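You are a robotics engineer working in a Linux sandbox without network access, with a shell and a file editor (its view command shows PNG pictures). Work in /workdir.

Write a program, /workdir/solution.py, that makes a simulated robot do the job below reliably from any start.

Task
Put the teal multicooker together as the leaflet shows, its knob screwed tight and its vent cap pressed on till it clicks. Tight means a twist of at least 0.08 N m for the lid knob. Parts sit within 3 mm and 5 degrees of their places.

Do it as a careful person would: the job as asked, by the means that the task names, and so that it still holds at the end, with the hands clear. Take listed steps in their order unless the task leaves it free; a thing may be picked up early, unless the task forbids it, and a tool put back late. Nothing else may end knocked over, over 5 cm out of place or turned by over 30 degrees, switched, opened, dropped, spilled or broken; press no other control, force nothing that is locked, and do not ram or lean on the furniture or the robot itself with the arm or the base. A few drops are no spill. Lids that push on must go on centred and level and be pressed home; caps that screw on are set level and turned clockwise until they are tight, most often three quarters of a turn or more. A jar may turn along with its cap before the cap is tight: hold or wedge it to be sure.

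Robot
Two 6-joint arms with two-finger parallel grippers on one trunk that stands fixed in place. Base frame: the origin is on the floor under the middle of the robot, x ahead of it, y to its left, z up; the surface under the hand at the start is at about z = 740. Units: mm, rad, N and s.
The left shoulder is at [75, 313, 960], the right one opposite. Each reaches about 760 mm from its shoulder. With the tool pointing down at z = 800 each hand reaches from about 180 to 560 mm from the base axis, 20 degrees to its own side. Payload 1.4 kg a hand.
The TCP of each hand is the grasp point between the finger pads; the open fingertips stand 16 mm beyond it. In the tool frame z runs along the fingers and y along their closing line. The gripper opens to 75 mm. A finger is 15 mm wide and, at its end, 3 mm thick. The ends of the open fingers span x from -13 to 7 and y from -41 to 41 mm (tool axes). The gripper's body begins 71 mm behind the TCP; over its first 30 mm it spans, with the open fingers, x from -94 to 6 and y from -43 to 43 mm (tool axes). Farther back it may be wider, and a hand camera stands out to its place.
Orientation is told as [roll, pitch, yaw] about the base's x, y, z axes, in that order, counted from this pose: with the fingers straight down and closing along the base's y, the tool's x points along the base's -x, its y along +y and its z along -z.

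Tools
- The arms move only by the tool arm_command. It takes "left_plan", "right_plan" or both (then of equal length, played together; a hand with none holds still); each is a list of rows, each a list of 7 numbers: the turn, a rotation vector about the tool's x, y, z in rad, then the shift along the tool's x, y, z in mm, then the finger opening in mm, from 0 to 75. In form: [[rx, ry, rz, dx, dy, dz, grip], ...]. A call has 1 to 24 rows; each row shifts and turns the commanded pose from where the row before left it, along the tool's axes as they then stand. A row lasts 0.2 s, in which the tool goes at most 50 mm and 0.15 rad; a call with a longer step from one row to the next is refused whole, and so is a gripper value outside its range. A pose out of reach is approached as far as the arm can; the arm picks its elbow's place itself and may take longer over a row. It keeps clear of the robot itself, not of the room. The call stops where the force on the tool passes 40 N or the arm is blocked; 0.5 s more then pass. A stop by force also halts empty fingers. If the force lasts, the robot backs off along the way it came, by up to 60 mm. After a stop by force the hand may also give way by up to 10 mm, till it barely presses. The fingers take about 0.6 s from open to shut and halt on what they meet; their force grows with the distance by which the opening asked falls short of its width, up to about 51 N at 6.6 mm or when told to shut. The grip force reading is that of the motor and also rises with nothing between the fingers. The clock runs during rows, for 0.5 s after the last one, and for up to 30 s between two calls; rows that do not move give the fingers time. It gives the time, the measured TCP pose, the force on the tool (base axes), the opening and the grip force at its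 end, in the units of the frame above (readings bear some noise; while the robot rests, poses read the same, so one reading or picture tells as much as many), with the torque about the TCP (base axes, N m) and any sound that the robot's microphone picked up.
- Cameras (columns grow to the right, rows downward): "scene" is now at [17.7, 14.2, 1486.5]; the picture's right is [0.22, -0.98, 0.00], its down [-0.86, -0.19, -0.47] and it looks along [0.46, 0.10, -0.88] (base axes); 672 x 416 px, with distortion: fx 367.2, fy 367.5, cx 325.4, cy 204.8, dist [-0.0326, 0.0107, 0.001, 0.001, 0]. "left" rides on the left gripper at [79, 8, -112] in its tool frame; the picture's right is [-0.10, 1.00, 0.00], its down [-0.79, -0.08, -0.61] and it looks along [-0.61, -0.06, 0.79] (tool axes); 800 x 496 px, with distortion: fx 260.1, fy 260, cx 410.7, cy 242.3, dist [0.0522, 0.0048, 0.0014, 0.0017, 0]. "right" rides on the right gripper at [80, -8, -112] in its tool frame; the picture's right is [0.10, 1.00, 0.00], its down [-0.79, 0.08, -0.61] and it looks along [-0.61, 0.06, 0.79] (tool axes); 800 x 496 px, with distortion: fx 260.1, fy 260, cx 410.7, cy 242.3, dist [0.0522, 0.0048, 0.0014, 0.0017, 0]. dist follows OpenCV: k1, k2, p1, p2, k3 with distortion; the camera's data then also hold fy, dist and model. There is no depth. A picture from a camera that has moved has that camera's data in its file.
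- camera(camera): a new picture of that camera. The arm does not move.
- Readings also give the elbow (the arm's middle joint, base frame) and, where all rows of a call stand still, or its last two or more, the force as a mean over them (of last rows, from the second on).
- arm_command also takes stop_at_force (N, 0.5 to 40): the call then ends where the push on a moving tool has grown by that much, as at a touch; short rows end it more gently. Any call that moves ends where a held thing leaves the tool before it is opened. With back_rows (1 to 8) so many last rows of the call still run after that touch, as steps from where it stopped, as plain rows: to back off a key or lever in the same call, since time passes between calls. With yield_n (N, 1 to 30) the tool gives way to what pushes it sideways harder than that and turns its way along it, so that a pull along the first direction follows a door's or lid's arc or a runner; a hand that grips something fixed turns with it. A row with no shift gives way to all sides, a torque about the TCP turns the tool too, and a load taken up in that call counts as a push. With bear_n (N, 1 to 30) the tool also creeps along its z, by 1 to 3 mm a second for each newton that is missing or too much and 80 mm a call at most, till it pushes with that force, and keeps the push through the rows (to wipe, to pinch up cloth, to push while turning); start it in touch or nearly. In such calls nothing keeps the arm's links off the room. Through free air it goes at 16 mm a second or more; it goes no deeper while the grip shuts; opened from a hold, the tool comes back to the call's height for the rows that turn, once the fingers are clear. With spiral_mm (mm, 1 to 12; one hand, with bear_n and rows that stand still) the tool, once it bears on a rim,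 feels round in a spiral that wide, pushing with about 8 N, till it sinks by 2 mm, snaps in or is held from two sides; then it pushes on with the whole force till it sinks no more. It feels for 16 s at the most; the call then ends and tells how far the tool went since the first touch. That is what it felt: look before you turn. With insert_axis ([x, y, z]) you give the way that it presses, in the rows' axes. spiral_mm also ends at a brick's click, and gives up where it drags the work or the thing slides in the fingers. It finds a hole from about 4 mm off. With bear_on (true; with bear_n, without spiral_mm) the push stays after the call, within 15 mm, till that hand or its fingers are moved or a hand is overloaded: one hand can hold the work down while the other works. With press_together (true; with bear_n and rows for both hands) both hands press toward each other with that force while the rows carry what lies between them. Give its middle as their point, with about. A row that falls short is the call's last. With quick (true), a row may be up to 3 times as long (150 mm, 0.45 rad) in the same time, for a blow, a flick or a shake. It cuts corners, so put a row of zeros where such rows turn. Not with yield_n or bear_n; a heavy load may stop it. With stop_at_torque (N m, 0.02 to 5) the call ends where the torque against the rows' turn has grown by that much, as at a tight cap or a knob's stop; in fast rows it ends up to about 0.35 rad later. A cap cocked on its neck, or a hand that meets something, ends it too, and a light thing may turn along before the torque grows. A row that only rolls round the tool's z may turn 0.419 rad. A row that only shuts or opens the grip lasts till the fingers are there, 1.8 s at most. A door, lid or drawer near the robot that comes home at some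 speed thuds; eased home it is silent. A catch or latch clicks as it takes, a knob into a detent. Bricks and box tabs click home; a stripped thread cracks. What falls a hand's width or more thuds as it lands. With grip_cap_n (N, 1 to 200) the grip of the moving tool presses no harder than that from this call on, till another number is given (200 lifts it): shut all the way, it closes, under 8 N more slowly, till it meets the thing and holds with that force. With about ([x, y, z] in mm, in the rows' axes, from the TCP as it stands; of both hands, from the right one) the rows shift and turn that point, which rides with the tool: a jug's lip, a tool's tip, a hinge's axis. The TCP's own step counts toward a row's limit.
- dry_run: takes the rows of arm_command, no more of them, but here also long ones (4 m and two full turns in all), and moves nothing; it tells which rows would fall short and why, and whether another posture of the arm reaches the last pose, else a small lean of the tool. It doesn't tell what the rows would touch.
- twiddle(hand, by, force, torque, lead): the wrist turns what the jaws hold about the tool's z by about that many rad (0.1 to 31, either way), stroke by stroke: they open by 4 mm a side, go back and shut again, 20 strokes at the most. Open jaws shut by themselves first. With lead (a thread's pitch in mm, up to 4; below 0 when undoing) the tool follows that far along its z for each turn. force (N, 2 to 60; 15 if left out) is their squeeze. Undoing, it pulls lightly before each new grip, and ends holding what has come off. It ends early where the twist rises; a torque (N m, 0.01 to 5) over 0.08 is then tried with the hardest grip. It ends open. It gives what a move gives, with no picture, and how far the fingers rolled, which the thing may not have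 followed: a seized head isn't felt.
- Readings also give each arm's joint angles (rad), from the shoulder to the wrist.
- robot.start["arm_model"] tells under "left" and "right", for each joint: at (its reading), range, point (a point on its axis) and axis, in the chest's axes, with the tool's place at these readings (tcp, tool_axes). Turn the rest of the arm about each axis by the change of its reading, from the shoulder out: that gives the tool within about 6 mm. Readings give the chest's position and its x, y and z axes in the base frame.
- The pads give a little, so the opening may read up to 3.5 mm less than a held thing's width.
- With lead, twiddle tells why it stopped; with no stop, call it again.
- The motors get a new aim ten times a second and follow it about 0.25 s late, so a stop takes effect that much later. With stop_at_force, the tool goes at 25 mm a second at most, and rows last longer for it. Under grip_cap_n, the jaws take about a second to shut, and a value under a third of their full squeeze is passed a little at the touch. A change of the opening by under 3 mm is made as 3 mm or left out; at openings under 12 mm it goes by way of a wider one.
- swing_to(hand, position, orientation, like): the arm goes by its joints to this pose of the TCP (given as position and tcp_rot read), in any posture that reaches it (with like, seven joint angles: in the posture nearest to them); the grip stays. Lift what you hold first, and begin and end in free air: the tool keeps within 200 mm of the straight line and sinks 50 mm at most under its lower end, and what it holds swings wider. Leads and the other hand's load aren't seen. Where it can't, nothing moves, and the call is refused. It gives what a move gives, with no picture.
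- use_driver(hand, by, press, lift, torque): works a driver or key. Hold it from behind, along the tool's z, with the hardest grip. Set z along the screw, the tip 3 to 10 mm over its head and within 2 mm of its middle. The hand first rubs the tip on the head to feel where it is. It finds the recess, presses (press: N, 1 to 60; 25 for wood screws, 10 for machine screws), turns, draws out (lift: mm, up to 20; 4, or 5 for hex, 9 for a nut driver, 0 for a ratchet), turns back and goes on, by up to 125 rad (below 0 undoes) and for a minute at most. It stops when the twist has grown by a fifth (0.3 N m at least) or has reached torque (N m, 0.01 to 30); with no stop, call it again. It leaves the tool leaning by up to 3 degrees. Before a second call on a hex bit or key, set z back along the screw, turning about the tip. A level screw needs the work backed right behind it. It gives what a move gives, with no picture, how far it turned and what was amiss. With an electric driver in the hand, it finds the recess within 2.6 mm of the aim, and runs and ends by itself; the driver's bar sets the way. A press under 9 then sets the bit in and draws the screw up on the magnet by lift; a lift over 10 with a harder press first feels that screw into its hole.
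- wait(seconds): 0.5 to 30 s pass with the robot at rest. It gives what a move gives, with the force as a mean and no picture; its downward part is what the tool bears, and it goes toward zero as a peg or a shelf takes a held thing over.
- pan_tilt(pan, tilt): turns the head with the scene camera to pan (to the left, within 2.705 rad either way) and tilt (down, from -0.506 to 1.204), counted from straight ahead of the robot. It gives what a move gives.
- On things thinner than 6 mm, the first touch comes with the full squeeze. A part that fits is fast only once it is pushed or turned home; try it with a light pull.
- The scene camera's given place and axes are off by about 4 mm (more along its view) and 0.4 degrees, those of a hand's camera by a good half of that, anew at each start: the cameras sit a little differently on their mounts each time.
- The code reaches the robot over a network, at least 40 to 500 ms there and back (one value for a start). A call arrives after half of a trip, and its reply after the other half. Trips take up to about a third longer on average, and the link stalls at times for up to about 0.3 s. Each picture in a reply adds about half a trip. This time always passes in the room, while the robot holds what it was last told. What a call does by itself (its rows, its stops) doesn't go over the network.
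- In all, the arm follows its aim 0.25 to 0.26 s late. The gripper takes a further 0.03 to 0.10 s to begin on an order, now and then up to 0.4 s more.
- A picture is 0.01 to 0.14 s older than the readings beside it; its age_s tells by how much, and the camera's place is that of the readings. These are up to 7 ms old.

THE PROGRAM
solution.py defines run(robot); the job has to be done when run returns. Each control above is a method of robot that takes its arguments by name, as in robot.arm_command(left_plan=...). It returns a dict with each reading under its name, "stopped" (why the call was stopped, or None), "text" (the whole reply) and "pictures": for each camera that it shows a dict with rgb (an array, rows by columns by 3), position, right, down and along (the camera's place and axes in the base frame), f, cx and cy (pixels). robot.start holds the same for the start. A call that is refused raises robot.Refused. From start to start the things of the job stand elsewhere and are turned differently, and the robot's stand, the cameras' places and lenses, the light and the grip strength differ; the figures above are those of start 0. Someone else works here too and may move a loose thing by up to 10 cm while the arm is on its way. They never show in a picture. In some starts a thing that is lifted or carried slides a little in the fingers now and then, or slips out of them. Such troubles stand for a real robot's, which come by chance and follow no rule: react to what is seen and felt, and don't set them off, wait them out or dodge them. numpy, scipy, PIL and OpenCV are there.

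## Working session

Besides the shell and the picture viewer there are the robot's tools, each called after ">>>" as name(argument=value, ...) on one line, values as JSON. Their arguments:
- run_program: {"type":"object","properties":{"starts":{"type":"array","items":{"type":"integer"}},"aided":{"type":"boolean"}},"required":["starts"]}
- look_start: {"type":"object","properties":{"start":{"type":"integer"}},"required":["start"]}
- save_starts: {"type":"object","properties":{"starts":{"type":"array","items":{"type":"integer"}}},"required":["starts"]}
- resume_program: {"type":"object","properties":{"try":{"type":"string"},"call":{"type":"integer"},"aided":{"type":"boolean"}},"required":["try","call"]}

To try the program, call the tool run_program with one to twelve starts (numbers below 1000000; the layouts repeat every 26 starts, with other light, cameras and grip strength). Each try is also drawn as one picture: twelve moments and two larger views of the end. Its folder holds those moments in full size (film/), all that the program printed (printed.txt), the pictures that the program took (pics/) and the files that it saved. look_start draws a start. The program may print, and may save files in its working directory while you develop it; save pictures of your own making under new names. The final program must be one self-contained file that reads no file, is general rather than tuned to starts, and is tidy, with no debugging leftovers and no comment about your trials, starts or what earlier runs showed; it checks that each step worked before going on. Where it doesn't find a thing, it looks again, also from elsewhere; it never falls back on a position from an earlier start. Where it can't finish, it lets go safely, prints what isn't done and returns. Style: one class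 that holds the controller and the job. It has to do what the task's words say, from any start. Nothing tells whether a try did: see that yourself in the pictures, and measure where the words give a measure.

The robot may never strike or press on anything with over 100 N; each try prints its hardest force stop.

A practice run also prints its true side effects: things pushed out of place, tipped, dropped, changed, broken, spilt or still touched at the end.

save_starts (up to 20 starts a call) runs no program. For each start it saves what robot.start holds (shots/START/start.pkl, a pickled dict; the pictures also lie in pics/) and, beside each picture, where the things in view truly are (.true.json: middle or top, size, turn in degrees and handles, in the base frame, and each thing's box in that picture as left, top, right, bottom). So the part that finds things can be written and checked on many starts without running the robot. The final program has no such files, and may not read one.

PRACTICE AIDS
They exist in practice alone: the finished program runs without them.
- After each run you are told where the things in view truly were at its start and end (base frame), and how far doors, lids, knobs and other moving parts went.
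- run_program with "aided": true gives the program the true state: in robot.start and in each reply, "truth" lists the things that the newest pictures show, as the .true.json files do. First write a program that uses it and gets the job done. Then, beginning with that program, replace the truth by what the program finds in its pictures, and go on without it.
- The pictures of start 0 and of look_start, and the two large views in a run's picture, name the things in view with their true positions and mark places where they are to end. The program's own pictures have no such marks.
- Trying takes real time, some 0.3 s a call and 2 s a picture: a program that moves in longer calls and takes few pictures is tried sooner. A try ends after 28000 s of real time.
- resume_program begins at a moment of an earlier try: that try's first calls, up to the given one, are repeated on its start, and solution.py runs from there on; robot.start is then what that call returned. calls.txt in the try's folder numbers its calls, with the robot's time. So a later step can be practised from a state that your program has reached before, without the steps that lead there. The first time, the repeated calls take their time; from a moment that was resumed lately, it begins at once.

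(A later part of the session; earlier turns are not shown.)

```bash
cd /workdir && ls && wc -l src/* dev/* && cat mk.sh && cat src/a_head.py
```

```text
__pycache__
dev
layouts.txt
m0.png
m1.png
m2.png
mk.sh
pics
runs
shots
solution.py
src
start0
tab.py
v.png
   269 src/a_head.py
   478 src/b_see.py
   133 src/c_find.py
   134 src/d_plan.py
   114 src/e_move.py
   147 src/f_job.py
    23 dev/base.py
     6 dev/cams.pkl
   619 dev/cams2.pkl
    60 dev/dbg.py
    15 dev/f1.py
    37 dev/f2.py
   169 dev/fit.py
     0 dev/g.json
    45 dev/lib.py
    35 dev/load.py
     7 dev/mos.py
    11 dev/p1.py
    28 dev/p2.py
    35 dev/p3.py
    45 dev/p4.py
    35 dev/p5.py
    22 dev/p6.py
    14 dev/p7.py
    27 dev/p8.py
    27 dev/rec.py
    31 dev/s1.py
    11 dev/s2.py
    26 dev/s3.py
    16 dev/t1.py
    16 dev/t10.py
    14 dev/t2.py
    47 dev/t3.py
    27 dev/t4.py
    47 dev/t5.py
    34 dev/t6.py
    18 dev/t7.py
    22 dev/t8.py
    32 dev/t9.py
  2876 total
#!/bin/bash
# usage: mk.sh [dev files...]  (no args: final program)
cd /workdir && cat src/[a-y]_*.py "$@" > solution.py && python3 -m py_compile solution.py && wc -l solution.py
"""Puts the mini multicooker together in the order of its leaflet.

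Every part is a small solid model. The models are fitted to the edges in the
pictures, and one Kalman filter holds the parts' poses together with the errors
of the arms and cameras, so the arms are calibrated as they work. Grasps and
paths are planned on the same models. Units are mm, rad and N; poses are 4 x 4
matrices, and a part's origin is the middle of its underside.
"""
import itertools
from types import SimpleNamespace

import cv2
import numpy as np
from scipy.spatial import ConvexHull
from scipy.spatial.transform import Rotation

HANDS = ("left", "right")
TABLE_Z = 740.0
DEG = np.pi / 180
UP = np.array([0.0, 0.0, 1.0])
FINGERS_DOWN = np.diag([-1.0, 1.0, -1.0])


# ------------------------------------------------------------------ poses

def turn(vector):
    """The matrix of a rotation vector, or of each in an array of them."""
    return Rotation.from_rotvec(np.nan_to_num(np.reshape(vector, (-1, 3)))).as_matrix().reshape(np.shape(vector) + (3,))


def turn_of(matrix):
    return Rotation.from_matrix(matrix).as_rotvec()


def frame(position=(0, 0, 0), axes=np.eye(3)):
    position, axes = np.asarray(position, float), np.asarray(axes, float)
    pose = np.zeros(np.broadcast_shapes(position.shape[:-1], axes.shape[:-2]) + (4, 4))
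    pose[..., :3, :3], pose[..., :3, 3], pose[..., 3, 3] = axes, position, 1
    return pose


def upright(position, yaw=0.0):
    return frame(position, turn(np.multiply.outer(yaw, UP)))


def invert(pose):
    return np.linalg.inv(pose)


def carry(pose, points):
    """Points (n x 3) taken through one pose or a stack of poses."""
    return np.asarray(points, float) @ np.swapaxes(pose[..., :3, :3], -1, -2) + pose[..., None, :3, 3]


def twist(six):
    return frame(six[:3], turn(six[3:]))


def twist_of(pose):
    return np.r_[pose[:3, 3], turn_of(pose[:3, :3])]


def shifted(pose, by):
    return frame(by) @ pose


def between(start, end, share):
    step = turn_of(start[:3, :3].T @ end[:3, :3])
    return frame(start[:3, 3] + share * (end[:3, 3] - start[:3, 3]), start[:3, :3] @ turn(share * step))


def along(corners, shares):
    """Points on the line through the corners (rows), from share 0 at the first to 1 at the last."""
    return np.array([np.interp(shares, np.linspace(0, 1, len(corners)), column) for column in corners.T]).T


def yaw_of(pose):
    return np.arctan2(pose[1, 0] - pose[0, 1], pose[0, 0] + pose[1, 1])


def tilt_of(pose):
    return np.arccos(np.clip(pose[2, 2], -1, 1))


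def wrap(angle, period=2 * np.pi):
    return (angle + period / 2) % period - period / 2


def norm(vectors):
    return np.linalg.norm(vectors, axis=-1)


# ----------------------------------------------------------------- solids

WOOD, TEAL, RED, BLACK, WHITE, STEEL, GREY, SHADE, ROBOT = range(9)
COLOURS = np.array([[217, 184, 128], [80, 145, 128], [160, 45, 30], [35, 34, 32], [205, 195, 175],
                    [170, 163, 150], [92, 84, 72], [108, 102, 94], [35, 34, 32]], float)


def lathe(*profile, x=0.0):
    """A turned solid about an upright axis; each (r, z, colour) starts a stretch of its profile."""
    return [("cone", x, *a[:2], *b[:2], a[2]) for a, b in zip(profile, profile[1:])]


def hull(corners, colour, lines=()):
    planes = np.unique(ConvexHull(corners).equations.round(6), axis=0)
    return [("hull", planes, colour, np.array(corners, float), list(lines))]


def prism(outline, x0, x1, colour):
    """A convex outline in (y, z), drawn out along x."""
    ends = [[(x, y, z) for y, z in outline] for x in (x0, x1)]
    lines = [(end[i - 1], end[i]) for end in ends for i in range(len(outline))]
    return hull(ends[0] + ends[1], colour, lines + (list(zip(*ends)) if len(outline) == 4 else []))


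def box(x0, x1, y0, y1, z0, z1, colour):
    return prism([(y0, z0), (y1, z0), (y1, z1), (y0, z1)], x0, x1, colour)


def solid(pieces):
    cones = np.array([p[1:] for p in pieces if p[0] == "cone"], float).reshape(-1, 6)
    hulls = [p[1:] for p in pieces if p[0] == "hull"]
    rings = np.unique(np.vstack([cones[:, :3], cones[:, [0, 3, 4]]]), axis=0)
    around = np.arange(24) * 15 * DEG
    corners = np.vstack([h[2] for h in hulls] + [
        np.c_[x + r * np.cos(around), r * np.sin(around), np.full(24, z)] for x, r, z in rings])
    middle = (corners.min(0) + corners.max(0)) / 2
    return SimpleNamespace(
        cones=cones, hulls=[h[:2] for h in hulls], rings=rings[rings[:, 1] > 0], corners=corners,
        lines=np.array([line for h in hulls for line in h[3]], float).reshape(-1, 2, 3),
        middle=middle, size=norm(corners - middle).max() + 1, height=corners[:, 2].max(),
        radius=norm(corners[:, :2]).max())


def first_hit(shape, eye, rays):
    """How far each unit ray from the eye runs till it meets the solid, and the colour there."""
    depth, colour = np.full(len(rays), np.inf), np.full(len(rays), WOOD)
    near = np.flatnonzero(norm(np.cross(rays, shape.middle - eye)) < shape.size)
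    if not len(near):
        return depth, colour
    rays, found, colours = rays[near], [], []
    with np.errstate(all="ignore"):
        x, r0, z0, r1, z1, paint = shape.cones.T
        dr, dz = r1 - r0, z1 - z0
        u, v, w = rays.T[:, :, None]
        lift = dz * r0 + dr * (eye[2] - z0)
        a = dz ** 2 * (u * u + v * v) - (dr * w) ** 2
        b = dz ** 2 * ((eye[0] - x) * u + eye[1] * v) - lift * dr * w
        c = dz ** 2 * ((eye[0] - x) ** 2 + eye[1] ** 2) - lift ** 2
        root = np.sqrt(np.where(dz == 0, 0, b * b - a * c))
        for t in ((-b - root) / a, (-b + root) / a):
            r, z = np.hypot(eye[0] - x + t * u, eye[1] + t * v), eye[2] + t * w
            share = np.where(dz == 0, (r - r0) / dr, (z - z0) / dz)
            found.append(np.where((share >= 0) & (share <= 1) & (t > 0), t, np.inf))
            colours.extend(paint)
        for planes, paint in shape.hulls:
            slope = rays @ planes[:, :3].T
            t = -(planes[:, :3] @ eye + planes[:, 3]) / slope
            enter, leave = np.where(slope < 0, t, 0).max(1), np.where(slope >= 0, t, np.inf).min(1)
            found.append(np.where((enter < leave) & (enter > 0), enter, np.inf)[:, None])
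            colours.append(paint)
    found = np.hstack(found)
    depth[near], colour[near] = found.min(1), np.array(colours)[found.argmin(1)]
    return depth, colour


def distance_to(shape, points):
    """Distance of points from the solid's surface."""
    x, r0, z0, r1, z1, _ = shape.cones.T
    r = np.hypot(points[..., :1] - x, points[..., 1:2]) - r0
    z = points[..., 2:] - z0
    share = np.clip((r * (r1 - r0) + z * (z1 - z0)) / ((r1 - r0) ** 2 + (z1 - z0) ** 2), 0, 1)
    gap = np.hypot(r - share * (r1 - r0), z - share * (z1 - z0)).min(-1, initial=np.inf)
    for planes, _ in shape.hulls:
        over = points @ planes[:, :3].T + planes[:, 3]
        gap = np.minimum(gap, norm(np.maximum(over, 0)) if len(planes) == 6 else over.max(-1))
    return gap


def outline_points(shape, eye, spacing):
    """Points, with their directions, on all that may show as an edge from the eye."""
    points, directions, lines = [], [], list(shape.lines)
    for x, r, z in shape.rings:
        count = int(np.clip(2 * np.pi * r / spacing, 10, 90))
        angle = np.arctan2(eye[1], eye[0] - x) + np.arange(count) * 2 * np.pi / count
        points.append(np.c_[x + r * np.cos(angle), r * np.sin(angle), np.full(count, z)])
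        directions.append(np.c_[-np.sin(angle), np.cos(angle), np.zeros(count)])
    for x, r0, z0, r1, z1, _ in shape.cones:
        if abs(z1 - z0) > max(4, abs(r1 - r0)):
            grazing = (r0 + (r1 - r0) * (eye[2] - z0) / (z1 - z0)) / np.hypot(eye[0] - x, eye[1])
            for side in (-1, 1) if abs(grazing) < 1 else ():
                angle = np.arctan2(eye[1], eye[0] - x) + side * np.arccos(grazing)
                lines.append(np.array([[x + r * np.cos(angle), r * np.sin(angle), z]
                                       for r, z in ((r0, z0), (r1, z1))]))
    for start, end in lines:
        length = norm(end - start)
        count = int(min(length / spacing + 0.7, 16))
        points.append(start + np.outer((np.arange(count) + 0.5) / max(count, 1), end - start))
        directions.append(np.tile((end - start) / length, (count, 1)))
    return np.vstack(points), np.vstack(directions)


HOLDER_X, HOLDER_TOP, VENT_X = 104.0, 60.0, 42.0
BLADE = [(8.5, 74), (19, 91), (22.3, 101), (22, 111), (20, 123), (16, 130), (9, 134.3)]
SHAPES = {
    "cooker": solid(
        lathe((80, 4, TEAL), (80, 102, TEAL), (77, 105, TEAL), (67, 105, STEEL), (67, 38, STEEL), (0, 38))
        + box(-125, -77, -21, 21, 30, HOLDER_TOP, WHITE) + box(77, 125, -21, 21, 30, HOLDER_TOP, WHITE)
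        + box(-HOLDER_X - 16, -HOLDER_X + 16, -16, 16, HOLDER_TOP - 0.1, HOLDER_TOP + 0.1, SHADE)
        + lathe((14, HOLDER_TOP + 0.1, SHADE), (0, HOLDER_TOP + 0.1), x=HOLDER_X)
        + box(-27.5, 27.5, -85, -74, 22, 62, WHITE)),
    "pot": solid(lathe((0, 0, BLACK), (64, 0, BLACK), (65.5, 3, BLACK), (65.5, 85, BLACK), (62.2, 85, BLACK),
                       (62.2, 4, BLACK), (0, 4))),
    "rack": solid(lathe((0, 8, STEEL), (57.3, 8, STEEL), (57.3, 11.7, STEEL), (7.7, 11.7, BLACK),
                        (7.7, 49.5, BLACK), (0, 49.5))),
    "basket": solid(lathe((0, 0, WHITE), (56, 0, WHITE), (60, 17, WHITE), (67, 18, WHITE), (67, 46, WHITE),
                          (62.5, 46, WHITE), (62.5, 22, WHITE), (53, 4, WHITE), (0, 4))),
    "lid": solid(
        lathe((0, 0, STEEL), (61, 0, STEEL), (61, 7, STEEL), (69, 7, STEEL), (69, 9.5, STEEL), (42, 16, STEEL),
              (11, 18.3, BLACK), (11, 34, BLACK), (2.8, 34, STEEL), (2.8, 46, STEEL), (0, 46))
        + lathe((4.2, 16, STEEL), (4.2, 29.7, STEEL), (2.6, 29.7, SHADE), (0, 29.7), x=VENT_X)),
    "cap": solid(lathe((0, 0, RED), (10, 0, RED), (10, 16, RED), (8.5, 17.7, RED), (0, 17.7))),
    "knob": solid(lathe((0, 0, BLACK), (11, 0, BLACK), (11, 16, BLACK), (16.7, 16, BLACK), (16.7, 26.3, BLACK),
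                        (14.1, 30, BLACK), (0, 30))),
    "cup": solid(box(-14.8, 14.8, -14.8, 14.8, 0, 52, GREY) + box(-13, 13, -13, 13, 51.9, 52.1, BLACK)),
    "paddle": solid(lathe((0, 0, WHITE), (12.9, 0, WHITE), (12.9, 21, WHITE), (8.3, 74, WHITE), (0, 74))
                    + prism(BLADE + [(-y, z) for y, z in reversed(BLADE)], -1.7, 1.7, WHITE)),
}
# The turn after which a part looks the same again; 0 for a round one.
PERIODS = {"cooker": 360 * DEG, "lid": 360 * DEG, "cup": 90 * DEG, "paddle": 180 * DEG}

# The finger on the tool's +y side, with its pad at y = 0: sections (z, back edge, thickness), the solid
# between them, and the two edges of it that the hand camera sees.
SECTIONS = [(16.5, -8, 2.6), (-12, -28, 8.5), (-40, -60, 22), (-70, -92, 27)]
FINGER = solid([piece for pair in zip(SECTIONS, SECTIONS[1:]) for piece in hull(
    [(x, y, z) for z, back, thick in pair for x in (7.5, back) for y in (-0.3, thick)], ROBOT)])
FINGER_EDGES = [((6.5, 2.9, 12), (6.5, 7.1, -10)), ((-10.5, 0.4, 12), (-29.7, 0.4, -16))]
RAIL = solid(box(-92, 9, -62, 62, -95, -60, ROBOT))

# How a part is held: the pads' middle at this distance from its axis and height, the width between the
# fingers, their opening around it, and the headings (degrees, in the part's frame) that the hand may have.
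ANY_HEADING = range(0, 360, 15)
GRIPS = {
    "cooker": [(73.5, 84, 13.5, 34, ANY_HEADING)],
    "pot": [(63.8, 79, 3.3, 22, ANY_HEADING)],
    "rack": [(0, 41, 15.4, 34, ANY_HEADING)],
    "basket": [(64.8, 35, 4.5, 22, ANY_HEADING)],
    "lid": [(0, 30, 22, 40, ANY_HEADING)],
    "cap": [(0, 13, 20, 38, ANY_HEADING)],
    "knob": [(0, 23, 33, 52, ANY_HEADING)],
    "cup": [(0, 44, 29.6, 46, (0, 90, 180, 270))],
    "paddle": [(0, 112, 3.5, 26, (90, 270))],
}
PAD = np.array([-1.0, 0.0, 9.0])
WEIGHTS = {"cooker": 9.0, "pot": 1.5, "rack": 0.5, "basket": 0.7, "lid": 1.0}

# The leaflet's steps in their order: the part that each goes on, its place there, and its height above
# that place where it meets the rim or pin that takes it.
SEATS = {
    "pot": ("cooker", (0, 0, 38), 67),
    "rack": ("pot", (0, 0, 4), 81),
    "basket": ("pot", (0, 0, 67), 18),
    "lid": ("basket", (0, 0, 39), 7),
    "cap": ("lid", (VENT_X, 0, 17), 12.7),
    "knob": ("lid", (0, 0, 34), 12),
    "cup": ("cooker", (-HOLDER_X, 0, 33), 27),
    "paddle": ("cooker", (HOLDER_X, 0, 33), 27),
}
```

```bash
cd /workdir && cat src/b_see.py
```

```text
Setback = RuntimeError


class Assembler:
    """The controller and the job."""

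    def __init__(self, robot):
        self.robot = robot
        self.random = np.random.default_rng(0)
        self.bounds = None
        self.gains = {}
        self.heard = ""
        self.arms = {hand: self.make_arm(hand, robot.start) for hand in HANDS}
        self.parts = {name: SimpleNamespace(name=name, shape=shape, period=PERIODS.get(name, 0.0), pose=None,
                                            holder=None, aimed=False, seated=False, rows=54 + 6 * i + np.arange(6))
                      for i, (name, shape) in enumerate(SHAPES.items())}
        self.start_filter()

    # ------------------------------------------------------------ the arms

    def make_arm(self, hand, start):
        """The arm's dimensions from its model: a turning base, three joints in one plane and a wrist."""
        model, joints = start["arm_model"][hand], [0, 1, 3, 4, 5, 6]
        at, limits, points, axes = (np.array(model[key], float)[joints] for key in ("at", "range", "point", "axis"))
        points = points + start["chest position"]
        tool = frame(np.add(model["tcp"], start["chest position"]),
                     Rotation.from_matrix(np.transpose(model["tool_axes"])).as_matrix())
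        heading = np.arctan2(-axes[1, 0], axes[1, 1])
        plane = upright(points[0], heading)
        flat = carry(invert(plane), points)
        along = (points[5] - points[4]) @ axes[4]
        wrist = points[4] + along * axes[4]
        links = np.diff(np.vstack([flat[1:4], carry(invert(plane), [wrist])]), axis=0)
        arm = SimpleNamespace(
            hand=hand, rows=24 * HANDS.index(hand) + np.arange(24), base=points[0], shoulder=flat[1] * [1, 0, 1],
            lengths=norm(links), wrist=carry(invert(tool), [wrist])[0], signs=np.ones(6), zeros=np.zeros(6),
            limits=limits, held=None, opening=start[hand + "_finger_gap"], bias=np.zeros(6), push=0.0)
        arm.signs[[0, 4, 5]] = np.sign([axes[0, 2], axes[4] @ plane[:3, 0], axes[5] @ tool[:3, 2]])
        arm.zeros = at - self.joints_for(arm, tool)
        self.take_readings(arm, start)
        arm.aim, arm.way = arm.joints, np.zeros(6)
        arm.mount = invert(arm.read) @ self.given_pose(start["pictures"][hand])
        return arm

    @staticmethod
    def links_at(arm, joints):
        """The frames at base, shoulder, elbow, forearm's end, wrist and TCP."""
        angles = (joints - arm.zeros) * arm.signs
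        steps = [arm.base, arm.shoulder, *np.outer(arm.lengths, UP)]
        poses = [np.eye(4)]
        for k, axis in enumerate((2, 1, 1, 1, 0)):
            poses.append(poses[-1] @ frame(steps[k], turn(np.multiply.outer(angles[..., k], np.eye(3)[axis]))))
        poses.append(poses[-1] @ upright((0, 0, 0), angles[..., 5]) @ frame(-arm.wrist))
        return np.stack(poses[1:], axis=-3)

    @staticmethod
    def joints_for(arm, tool):
        """The joint angles that put the TCP at a pose; NaN where it is out of reach."""
        wrist = carry(tool, [arm.wrist])[..., 0, :] - arm.base
        heading = np.arctan2(wrist[..., 1], wrist[..., 0])
        axes = turn(np.multiply.outer(-heading, UP)) @ tool[..., :3, :3]
        pitch = np.arctan2(axes[..., 0, 2], axes[..., 2, 2]) % (2 * np.pi)
        lean = -np.arcsin(np.clip(axes[..., 1, 2], -1, 1))
        roll = np.arctan2(axes[..., 1, 0], axes[..., 1, 1])
        upper, fore, last = arm.lengths
        out = np.hypot(wrist[..., 0], wrist[..., 1]) - arm.shoulder[0] - last * np.sin(pitch)
        high = wrist[..., 2] - arm.shoulder[2] - last * np.cos(pitch)
        with np.errstate(invalid="ignore"):
            elbow = np.arccos((out ** 2 + high ** 2 - upper ** 2 - fore ** 2) / (2 * upper * fore))
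        shoulder = np.arctan2(out, high) - np.arctan2(fore * np.sin(elbow), upper + fore * np.cos(elbow))
        return np.stack([heading, shoulder, elbow, pitch - shoulder - elbow, lean, roll], -1) * arm.signs + arm.zeros

    def take_readings(self, arm, reply):
        axes = Rotation.from_euler("xyz", reply[arm.hand + "_tcp_rot"]).as_matrix() @ FINGERS_DOWN
        self.set_read_pose(arm, frame(reply[arm.hand + "_position"], axes))
        arm.gap = reply[arm.hand + "_finger_gap"]

    def set_read_pose(self, arm, pose):
        joints = self.joints_for(arm, pose)
        if np.isfinite(joints).all():
            arm.joints = joints
        arm.read = pose

    # ---------------------------------------------------------- the filter
    # Rows of an arm: joint offsets, base error, camera mount error, and a wobble of the hand that is
    # forgotten as the arm moves. Then the scene camera's error, and the error of each part's pose.

    WOBBLE = np.array([0.6, 0.6, 0.6, 0.003, 0.003, 0.003])

    def start_filter(self):
        spread = np.r_[0.007, 0.008, 0.008, 0.05, 0.035, 0.05, 15, 15, 6, 0.005, 0.005, 0.005,
                       2.5, 2.5, 3.0, 0.004, 0.004, 0.004, self.WOBBLE]
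        self.errors = np.zeros(54)
        self.cover = np.diag(np.r_[spread, spread, 4, 4, 7, 0.007, 0.007, 0.007, np.zeros(6 * len(self.parts))] ** 2)
        for arm in self.arms.values():
            arm.seen_at = arm.joints
            slope = self.slope_of(lambda: self.tool(arm), arm.rows)
            self.update(slope, np.diag([1 / 6.0 ** 2] * 3 + [0] * 3), np.zeros(6), np.zeros((6, 6)))

    def true_links(self, arm, joints):
        error = self.errors[arm.rows]
        links = self.base_error(arm) @ self.links_at(arm, joints + error[:6])
        links[..., 5, :, :] = links[..., 5, :, :] @ twist(error[18:])
        return links

    def base_error(self, arm):
        return frame(arm.base) @ twist(self.errors[arm.rows[6:12]]) @ frame(-arm.base)

    def tool(self, arm):
        """Where the TCP truly is."""
        return self.true_links(arm, arm.joints)[5]

    def joints_to_reach(self, arm, tool):
        """The joint readings at which the TCP truly is at this pose."""
        error = self.errors[arm.rows]
        return self.joints_for(arm, invert(self.base_error(arm)) @ tool @ invert(twist(error[18:]))) - error[:6]

    def place_of(self, part):
        return self.tool(part.holder) @ part.pose if part.holder else part.pose

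    def eye_of(self, view):
        if view.arm is None:
            return view.given @ twist(self.errors[48:54])
        return self.tool(view.arm) @ view.arm.mount @ twist(self.errors[view.arm.rows[12:18]])

    def slope_of(self, pose_now, rows):
        """How a pose changes, in its own axes, with these rows of the errors."""
        slope, back = np.zeros((6, len(self.cover))), invert(pose_now())
        for row in rows:
            self.errors[row] += 1e-4
            slope[:, row] = twist_of(back @ pose_now()) / 1e-4
            self.errors[row] -= 1e-4
        return slope

    def update(self, slope, information, pull, noise):
        shared = self.cover @ slope.T
        gain = shared @ np.linalg.inv(np.eye(6) + information @ (slope @ shared + noise))
        change = gain @ pull
        self.cover -= gain @ information @ shared.T
        self.cover = (self.cover + self.cover.T) / 2
        self.errors += change[:54]
        for part in self.known_parts():
            part.pose = part.pose @ twist(change[part.rows])

    def known_parts(self):
        return [part for part in self.parts.values() if part.pose is not None]

    def loosen(self, part, shift, tilt=0.0, yaw=0.0, rise=0.0):
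        """Allows that the part has moved by about so much."""
        self.cover[part.rows, part.rows] += np.square([shift, shift, rise, tilt, tilt, yaw * bool(part.period)])

    def put(self, part, pose, shift, holder=None, **doubt):
        """Starts the part's estimate anew; a held part's pose is told in the tool's frame."""
        part.pose, part.holder = pose, holder
        self.cover[part.rows, :] = self.cover[:, part.rows] = 0
        self.loosen(part, shift, **doubt)

    def hand_over(self, part, holder):
        """Tells the part's pose from now on in this arm's tool frame, or with None in the base frame."""
        arm, old = holder or part.holder, part.pose

        def pose_now():
            return (invert(self.tool(arm)) if holder else self.tool(arm)) @ old

        change = np.eye(len(self.cover))
        change[part.rows] += self.slope_of(pose_now, arm.rows)
        self.cover = change @ self.cover @ change.T
        part.pose, part.holder, arm.held = pose_now(), holder, holder and part

    # -------------------------------------------------------- the pictures

    @staticmethod
    def given_pose(picture):
        axes = np.array([picture[key] for key in ("right", "down", "along")], float).T
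        return frame(picture["position"], Rotation.from_matrix(axes).as_matrix())

    @staticmethod
    def pixels(view, points):
        """Pixels of points in the camera's frame; far off the picture for those that it cannot see."""
        depth = np.maximum(points[..., 2], 1e-3)
        x, y = points[..., 0] / depth, points[..., 1] / depth
        k1, k2, p1, p2 = view.dist[:4]
        square = np.minimum(x * x + y * y, 4.0)
        scale = 1 + k1 * square + k2 * square ** 2
        bent = np.stack([x * scale + 2 * p1 * x * y + p2 * (square + 2 * x * x),
                         y * scale + 2 * p2 * x * y + p1 * (square + 2 * y * y)], -1)
        return np.where(square[..., None] < 4, bent * view.focal + view.centre, -1000.0)

    @staticmethod
    def sample(image, pixels):
        flat = pixels.reshape(len(pixels), -1, 2).astype(np.float32)
        return cv2.remap(image, flat, None, cv2.INTER_LINEAR).reshape(pixels.shape[:-1] + image.shape[2:])

    def make_view(self, camera, picture):
        view = SimpleNamespace(
            camera=camera, arm=self.arms.get(camera), given=self.given_pose(picture), dist=picture["dist"],
            focal=np.array([picture["f"], picture["fy"]]), centre=np.array([picture["cx"], picture["cy"]]))
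        if view.arm:
            self.set_read_pose(view.arm, view.given @ invert(view.arm.mount))
            self.forget_wobble(view.arm)
        rgb = picture["rgb"].astype(np.float32)
        view.open = self.open_pixels(view, rgb.shape[:2])
        view.rgb = rgb * self.white_balance(view, rgb)
        view.slopes = []
        for blur in (0.7, 2.0):
            smooth = cv2.GaussianBlur(self.opponents(view.rgb), (0, 0), blur)
            view.slopes.append([cv2.Sobel(smooth, -1, *way, scale=(0.5 + 0.7 * blur) / 8) for way in ((1, 0), (0, 1))])
        return view

    @staticmethod
    def opponents(rgb):
        """Brightness, yellow against blue, and green against red."""
        mix = np.array([[1 / 3, 0.75, -1.1], [1 / 3, 0.75, 1.1], [1 / 3, -1.5, 0]], np.float32)
        return rgb.astype(np.float32) @ mix

    @staticmethod
    def warmth(rgb):
        return (rgb[..., 0] - rgb[..., 2]) / (rgb[..., 0] + rgb[..., 2] + 30)

    def forget_wobble(self, arm):
        kept = 0.97 * np.exp(-np.abs(arm.joints - arm.seen_at).sum() / 0.5)
        rows, arm.seen_at = arm.rows[18:], arm.joints
        self.errors[rows] *= kept
        self.cover[rows, :] *= kept
        self.cover[:, rows] *= kept
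        self.cover[rows, rows] += (1 - kept ** 2) * self.WOBBLE ** 2

    def open_pixels(self, view, size):
        """1 where the picture isn't covered by an arm; the camera's own fingers are left to the ray casts."""
        grid = np.stack(np.meshgrid(np.arange(1.5, size[1], 4), np.arange(1.5, size[0], 4)), -1)
        flat = cv2.undistortPoints(((grid - view.centre) / view.focal).reshape(-1, 1, 2), np.eye(3), np.array(view.dist))
        rays = np.c_[flat[:, 0], np.ones(len(flat))]
        rays = rays @ self.eye_of(view)[:3, :3].T / norm(rays)[:, None]
        eye, hidden = self.eye_of(view)[:3, 3], np.zeros(len(rays), bool)
        for arm in self.arms.values():
            if arm is view.arm:
                tool = self.tool(arm)
                hidden |= np.isfinite(first_hit(RAIL, carry(invert(tool), [eye])[0], rays @ tool[:3, :3])[0])
            else:
                balls, radii = self.balls_of(arm, arm.joints, arm.gap)
                hidden |= (rays @ (balls - eye).T > np.sqrt(np.abs(norm(balls - eye) ** 2 - (radii + 10) ** 2))).any(1)
        mask = 1 - hidden.reshape(grid.shape[:2]).astype(np.float32)
        mask[[0, -1]] = mask[:, [0, -1]] = 0
        return cv2.resize(mask, size[::-1])

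    def white_balance(self, view, rgb):
        """Gains that give the bare table its usual colour."""
        x0, y0, y1 = (self.bounds.front, self.bounds.right, self.bounds.left) if self.bounds else (320, -400, 450)
        spots = np.array(list(itertools.product(np.arange(x0 + 15, x0 + 380, 15), np.arange(y0 + 15, y1, 15), [TABLE_Z])))
        eye = self.eye_of(view)
        pixels = self.pixels(view, carry(invert(eye), spots))
        bare = (self.sample(view.open, pixels) > 0.9) & (self.cast(view, spots - eye[:3, 3])[1] == WOOD)
        colours = self.sample(rgb, pixels)[bare]
        warmth = self.warmth(colours)
        if len(colours) > 40 and np.percentile(warmth, 75) > 0.11:
            wood = colours[np.abs(warmth - np.percentile(warmth, 75)) < 0.035]
            self.gains[view.camera] = COLOURS[WOOD] / np.maximum(np.median(wood, 0), 20)
        return self.gains.get(view.camera, np.ones(3)).astype(np.float32)

    def cast(self, view, rays, bodies=None):
        """Depth and colour of what the camera should see along rays given in the base frame."""
        eye, rays = self.eye_of(view)[:3, 3], rays / norm(rays)[:, None]
        if bodies is None:
            bodies = [(part.shape, self.place_of(part)) for part in self.known_parts()]
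        if view.arm:
            bodies = bodies + [(FINGER, self.finger_pose(view.arm, side)) for side in (-1, 1)]
        depth, colour = np.full(len(rays), np.inf), np.full(len(rays), WOOD)
        for shape, pose in bodies:
            back = invert(pose)
            reach, paint = first_hit(shape, carry(back, [eye])[0], rays @ back[:3, :3].T)
            depth, colour = np.minimum(depth, reach), np.where(reach < depth, paint, colour)
        return depth, colour

    def finger_pose(self, arm, side):
        return self.tool(arm) @ frame((0, side * arm.gap / 2, 0), np.diag([1, side, 1]))

    # ------------------------------------------------ fitting parts to edges

    def edges_of(self, view, part, pose):
        """The part's edges that the camera sees at this pose, with the change of colour to expect at each."""
        eye = self.eye_of(view)
        relative = invert(eye) @ pose
        scale = norm(carry(relative, [part.shape.middle])[0]) / view.focal[0]
        points, directions = outline_points(part.shape, invert(relative)[:3, 3], max(3.5 * scale, 1.5))
        inside = self.sample(view.open, self.pixels(view, carry(relative, points))) > 0.9
        points, directions = points[inside], directions[inside]
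        rays = carry(pose, points) - eye[:3, 3]
        across = np.cross(directions @ pose[:3, :3].T, rays)
        across *= (norm(rays) / np.maximum(norm(across), 1e-9) / view.focal[0])[:, None]
        bodies = [(other.shape, pose if other is part else self.place_of(other)) for other in self.known_parts()]
        if part.pose is None:
            bodies.append((part.shape, pose))
        fan = np.vstack([rays + step * across for step in (-1.8, -0.3, 0.3, 1.8)])
        depth, colour = (a.reshape(4, -1) for a in self.cast(view, fan, bodies))
        behind = depth[1:3] - norm(rays)
        keep = (behind.max(0) > -1.2) & (behind.min(0) < 0.6 + 2 * scale) & (colour != ROBOT).all(0)
        keep &= (colour[0] == colour[1]) & (colour[2] == colour[3])
        keep &= (behind.min(0) > -8) | (behind.max(0) > 1e3)
        keep &= (colour[1] != colour[2]) | (behind.max(0) > 4 + 4 * scale)
        return self.expect(points[keep], directions[keep], colour[1, keep], colour[2, keep])

    def expect(self, points, directions, before, after):
        """Dark or strongly coloured stuff gives an edge a known sign; elsewhere brightness may go either way."""
        sides = np.array([before, after])
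        dark = np.isin(sides, (BLACK, SHADE, ROBOT)).any(0) & (before != after)
        vivid = np.isin(sides, (TEAL, RED)).any(0) & (before != after)
        wooden = (sides == WOOD).any(0)
        change = self.opponents(COLOURS[after] - COLOURS[before])
        change[:, 0] *= np.where(dark, 1, 0.2)
        change *= ((dark | vivid | wooden) / np.maximum(norm(change), 1e-6))[:, None]
        return SimpleNamespace(points=points, directions=directions, change=change,
                               either=np.where(dark | vivid, 0, np.where(wooden, 0.4, 0.7)),
                               trust=np.where(dark | vivid | wooden, 1.0, np.where(before == after, 0.4, 0.7)))

    def projected(self, view, edges, relative):
        """The edges' pixels, their normals, and how the pixels move with a twist of the part."""
        pixels = self.pixels(view, carry(relative, edges.points))
        moves = [np.eye(3)[k] for k in range(3)] + [np.cross(np.eye(3)[k], edges.points) for k in range(3)]
        slope = np.stack([(self.pixels(view, carry(relative, edges.points + 1e-4 * move)) - pixels) / 1e-4
                          for move in moves], -1)
        along = np.einsum("nij,nj->ni", slope[..., :3], edges.directions)
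        return pixels, along[:, ::-1] * [1, -1] / np.maximum(norm(along), 1e-9)[:, None], slope

    def evidence(self, view, edges, pixels, normals, level=0):
        """How strongly the picture shows each edge at its row of pixels."""
        right, down = (self.sample(image, pixels) for image in view.slopes[level])
        nx, ny = normals.T[:, :, None, None]
        across, along = right * nx + down * ny, right * ny - down * nx
        change, either = edges.change[:, None], edges.either[:, None]
        signed = (across * change).sum(-1) - 0.5 * np.abs((along * change).sum(-1))
        return np.maximum(signed, either * np.maximum(np.abs(across[..., 0]) - 0.5 * np.abs(along[..., 0]), 0))

    def nearest_edges(self, view, edges, pixels, normals, window):
        """The distance along its normal to each edge in the picture, and how sure that is."""
        steps = np.arange(-window - 1, window + 1.01, 0.5)
        profile = self.evidence(view, edges, pixels[:, None] + steps[:, None] * normals[:, None], normals)
        inner = profile[:, 2:-2]
        peaks = (inner >= profile[:, 1:-3]) & (inner > profile[:, 3:-1])
        merit = peaks * inner / (inner + 6) * np.exp(-0.5 * (steps[2:-2] / (0.6 * window)) ** 2)
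        best, each = merit.argmax(1) + 2, np.arange(len(pixels))
        low, top, high = (profile[each, best + k] for k in (-2, 0, 2))
        offset = steps[best] + np.clip(0.5 * (low - high) / np.minimum(low - 2 * top + high, -1e-6), -0.5, 0.5)
        return offset, (merit.max(1) > 0) * top ** 2 / (top ** 2 + 2.5 ** 2)

    def rough_fit(self, view, edges, relative, cover):
        """Searches the likely twists of the part for the one that lays its edges best on the picture."""
        pixels, normals, slope = self.projected(view, edges, relative)
        values, vectors = np.linalg.eigh(cover)
        root = vectors * np.sqrt(np.maximum(values, 0))
        spread = np.sqrt(np.square(np.einsum("ni,nij->nj", normals, slope) @ root).sum(1).mean())
        if spread < 1.0:
            return np.zeros(6)
        some = self.random.permutation(len(pixels))[:110]
        edges = SimpleNamespace(**{key: value[some] for key, value in vars(edges).items()})
        draws = 1.3 * self.random.standard_normal((int(np.clip(60 * spread ** 2, 300, 5000)), 6))
        for level, width in ((1, 3.0), (1, 1.5), (0, 0.8), (0, 0)):
            tried = pixels[some, None] + np.einsum("nij,kj->nki", slope[some] @ root, draws)
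            strength = self.evidence(view, edges, tried, normals[some], level)
            merit = edges.trust @ (strength / (strength + 4)) / edges.trust.sum() - 0.004 * np.square(draws).sum(1)
            best = draws[np.argsort(-merit)[:8]]
            draws = np.vstack([best, np.repeat(best, 40, 0) + self.random.standard_normal((320, 6)) * min(width / spread, 0.7)])
        return root @ best[0]

    def fine_fit(self, view, edges, relative, cover, change, windows):
        """Pulls the edges onto those of the picture: the twist, what the picture tells, and the share found."""
        for window in windows:
            pixels, normals, slope = self.projected(view, edges, relative @ twist(change))
            offset, sure = self.nearest_edges(view, edges, pixels, normals, window)
            slope = np.einsum("ni,nij->nj", normals, slope)
            wanted, miss = offset + slope @ change, offset
            for _ in range(3):
                weight = edges.trust * sure / (1 + (miss / (0.3 * window)) ** 2) ** 2 / 0.8 ** 2
                information, pull = slope.T @ (slope * weight[:, None]), slope.T @ (weight * wanted)
                change = cover @ np.linalg.solve(np.eye(6) + information @ cover, pull)
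                miss = wanted - slope @ change
        found = (edges.trust * sure * (np.abs(miss) < 1.1)).sum()
        return SimpleNamespace(change=change, information=information, pull=pull, share=found / edges.trust.sum(),
                               support=found - 0.5 * edges.trust.sum())

    MODEL_NOISE = np.diag([0.3, 0.3, 0.3, 0.003, 0.003, 0.004]) ** 2

    def model_noise(self, view, pose):
        """How far a fit may be off however well the edges agree; more in a coarser picture."""
        return self.MODEL_NOISE * max(1.0, norm(pose[:3, 3] - self.eye_of(view)[:3, 3]) / 180) ** 2

    def slope_in_view(self, view, part):
        """How the part's pose as the camera sees it changes with the filter's rows."""
        rows = view.arm.rows if view.arm else np.arange(48, 54)
        if part.holder is view.arm and view.arm:
            rows = rows[12:18]
        elif part.holder:
            rows = np.r_[rows, part.holder.rows]
        slope = self.slope_of(lambda: invert(self.eye_of(view)) @ self.place_of(part), rows)
        slope[:, part.rows] = np.eye(6)
        return slope

    def fit(self, view, part, pose, cover):
        """Fits the part's edges near a pose; None where too little of it is in sight."""
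        relative, edges = invert(self.eye_of(view)) @ pose, self.edges_of(view, part, pose)
        if edges.trust.sum() < 10:
            return None
        fit = SimpleNamespace(change=self.rough_fit(view, edges, relative, cover))
        for windows in ((3.5, 2.5), (2, 2)):
            edges = self.edges_of(view, part, pose @ twist(fit.change))
            if edges.trust.sum() < 10:
                return None
            fit = self.fine_fit(view, edges, relative, cover, fit.change, windows)
        fit.pose = pose @ twist(fit.change)
        if fit.change @ np.linalg.solve(cover, fit.change) > 45:
            fit.share = min(fit.share, 0.4)
        return fit

    def cover_in_view(self, view, part):
        slope = self.slope_in_view(view, part)
        return slope, slope @ self.cover @ slope.T + self.model_noise(view, self.place_of(part))

    def measure(self, view, part, needed=0.55):
        """Fits the part near its estimate and keeps a good fit. Returns the share of edges found; None if unseen."""
        slope, cover = self.cover_in_view(view, part)
        fit = self.fit(view, part, self.place_of(part), cover)
        if fit and fit.share >= needed:
            self.update(slope, fit.information, fit.pull, self.model_noise(view, fit.pose))
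        return fit and fit.share

    def measure_yaw(self, view, part):
        """Tries the part at every turn that it may have, and keeps the one that the picture bears out."""
        step = {"cooker": 180, "lid": 6}.get(part.name, 15) * DEG
        doubt = min(step / 2, 8 * DEG)
        if part.name != "lid":
            self.loosen(part, 2.0)
        cover = self.cover_in_view(view, part)[1]
        cover[5, :] = cover[:, 5] = 0
        cover[5, 5] = doubt ** 2
        pose, fits = self.place_of(part), []
        for yaw in np.arange(0, part.period - 1e-6, step):
            axes = np.kron(np.eye(2), turn(yaw * UP))
            fit = self.fit(view, part, pose @ upright((0, 0, 0), yaw), axes.T @ cover @ axes)
            if fit:
                fits.append((fit.support, fit.share, yaw + fit.change[5]))
        if not fits:
            return
        support, share, yaw = max(fits)
        others = [fit[0] for fit in fits if abs(wrap(fit[2] - yaw, part.period)) > 20 * DEG]
        if share > 0.55 and support > max(others, default=-np.inf) + 2.5:
            axes = np.kron(np.eye(2), turn(yaw * UP))
            part.pose, part.aimed = part.pose @ upright((0, 0, 0), yaw), True
            self.cover[part.rows, :] = axes.T @ self.cover[part.rows, :]
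            self.cover[:, part.rows] = self.cover[:, part.rows] @ axes
            self.loosen(part, 0.5, yaw=doubt)
            self.measure(view, part)

    def measure_fingers(self, view):
        """Finds how the hand camera sits on the hand from the edges of the fingers."""
        arm = view.arm
        lines = np.array([(np.array(line) + [0, arm.gap / 2, 0]) * [1, side, 1] for side in (-1, 1) for line in FINGER_EDGES])
        ways = np.repeat(lines[:, 1] - lines[:, 0], 12, 0)
        points = np.repeat(lines[:, 0], 12, 0) + np.tile(np.linspace(0, 1, 12), 4)[:, None] * ways
        finger_first = np.repeat([False, True, True, False], 12)
        edges = self.expect(points, ways / norm(ways)[:, None], *np.where([finger_first, ~finger_first], ROBOT, STEEL))
        relative = invert(self.eye_of(view)) @ self.tool(arm)
        slope = self.slope_of(lambda: invert(self.eye_of(view)) @ self.tool(arm), arm.rows[12:18])
        cover = slope @ self.cover @ slope.T
        change = self.rough_fit(view, edges, relative, cover)
        fit = self.fine_fit(view, edges, relative, cover, change, (3, 2, 2))
        if fit.share > 0.75:
            self.update(slope, fit.information, fit.pull, 2 * self.MODEL_NOISE)
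        return fit.share

    def measure_all(self, view, first=()):
        """Measures the parts in sight, the large and near ones first."""
        eye = self.eye_of(view)[:3, 3]
        sizes = {p.name: p.shape.size / norm(self.place_of(p)[:3, 3] - eye) for p in self.known_parts()}
        names = sorted((n for n in sizes if sizes[n] > 0.04 or n in first or not view.arm), key=lambda n: -sizes[n])
        for name in names:
            self.loosen(self.parts[name], 0.12, yaw=0.002)
        return {name: self.measure(view, self.parts[name], 0.55 if name in first else 0.65) for name in names}
```

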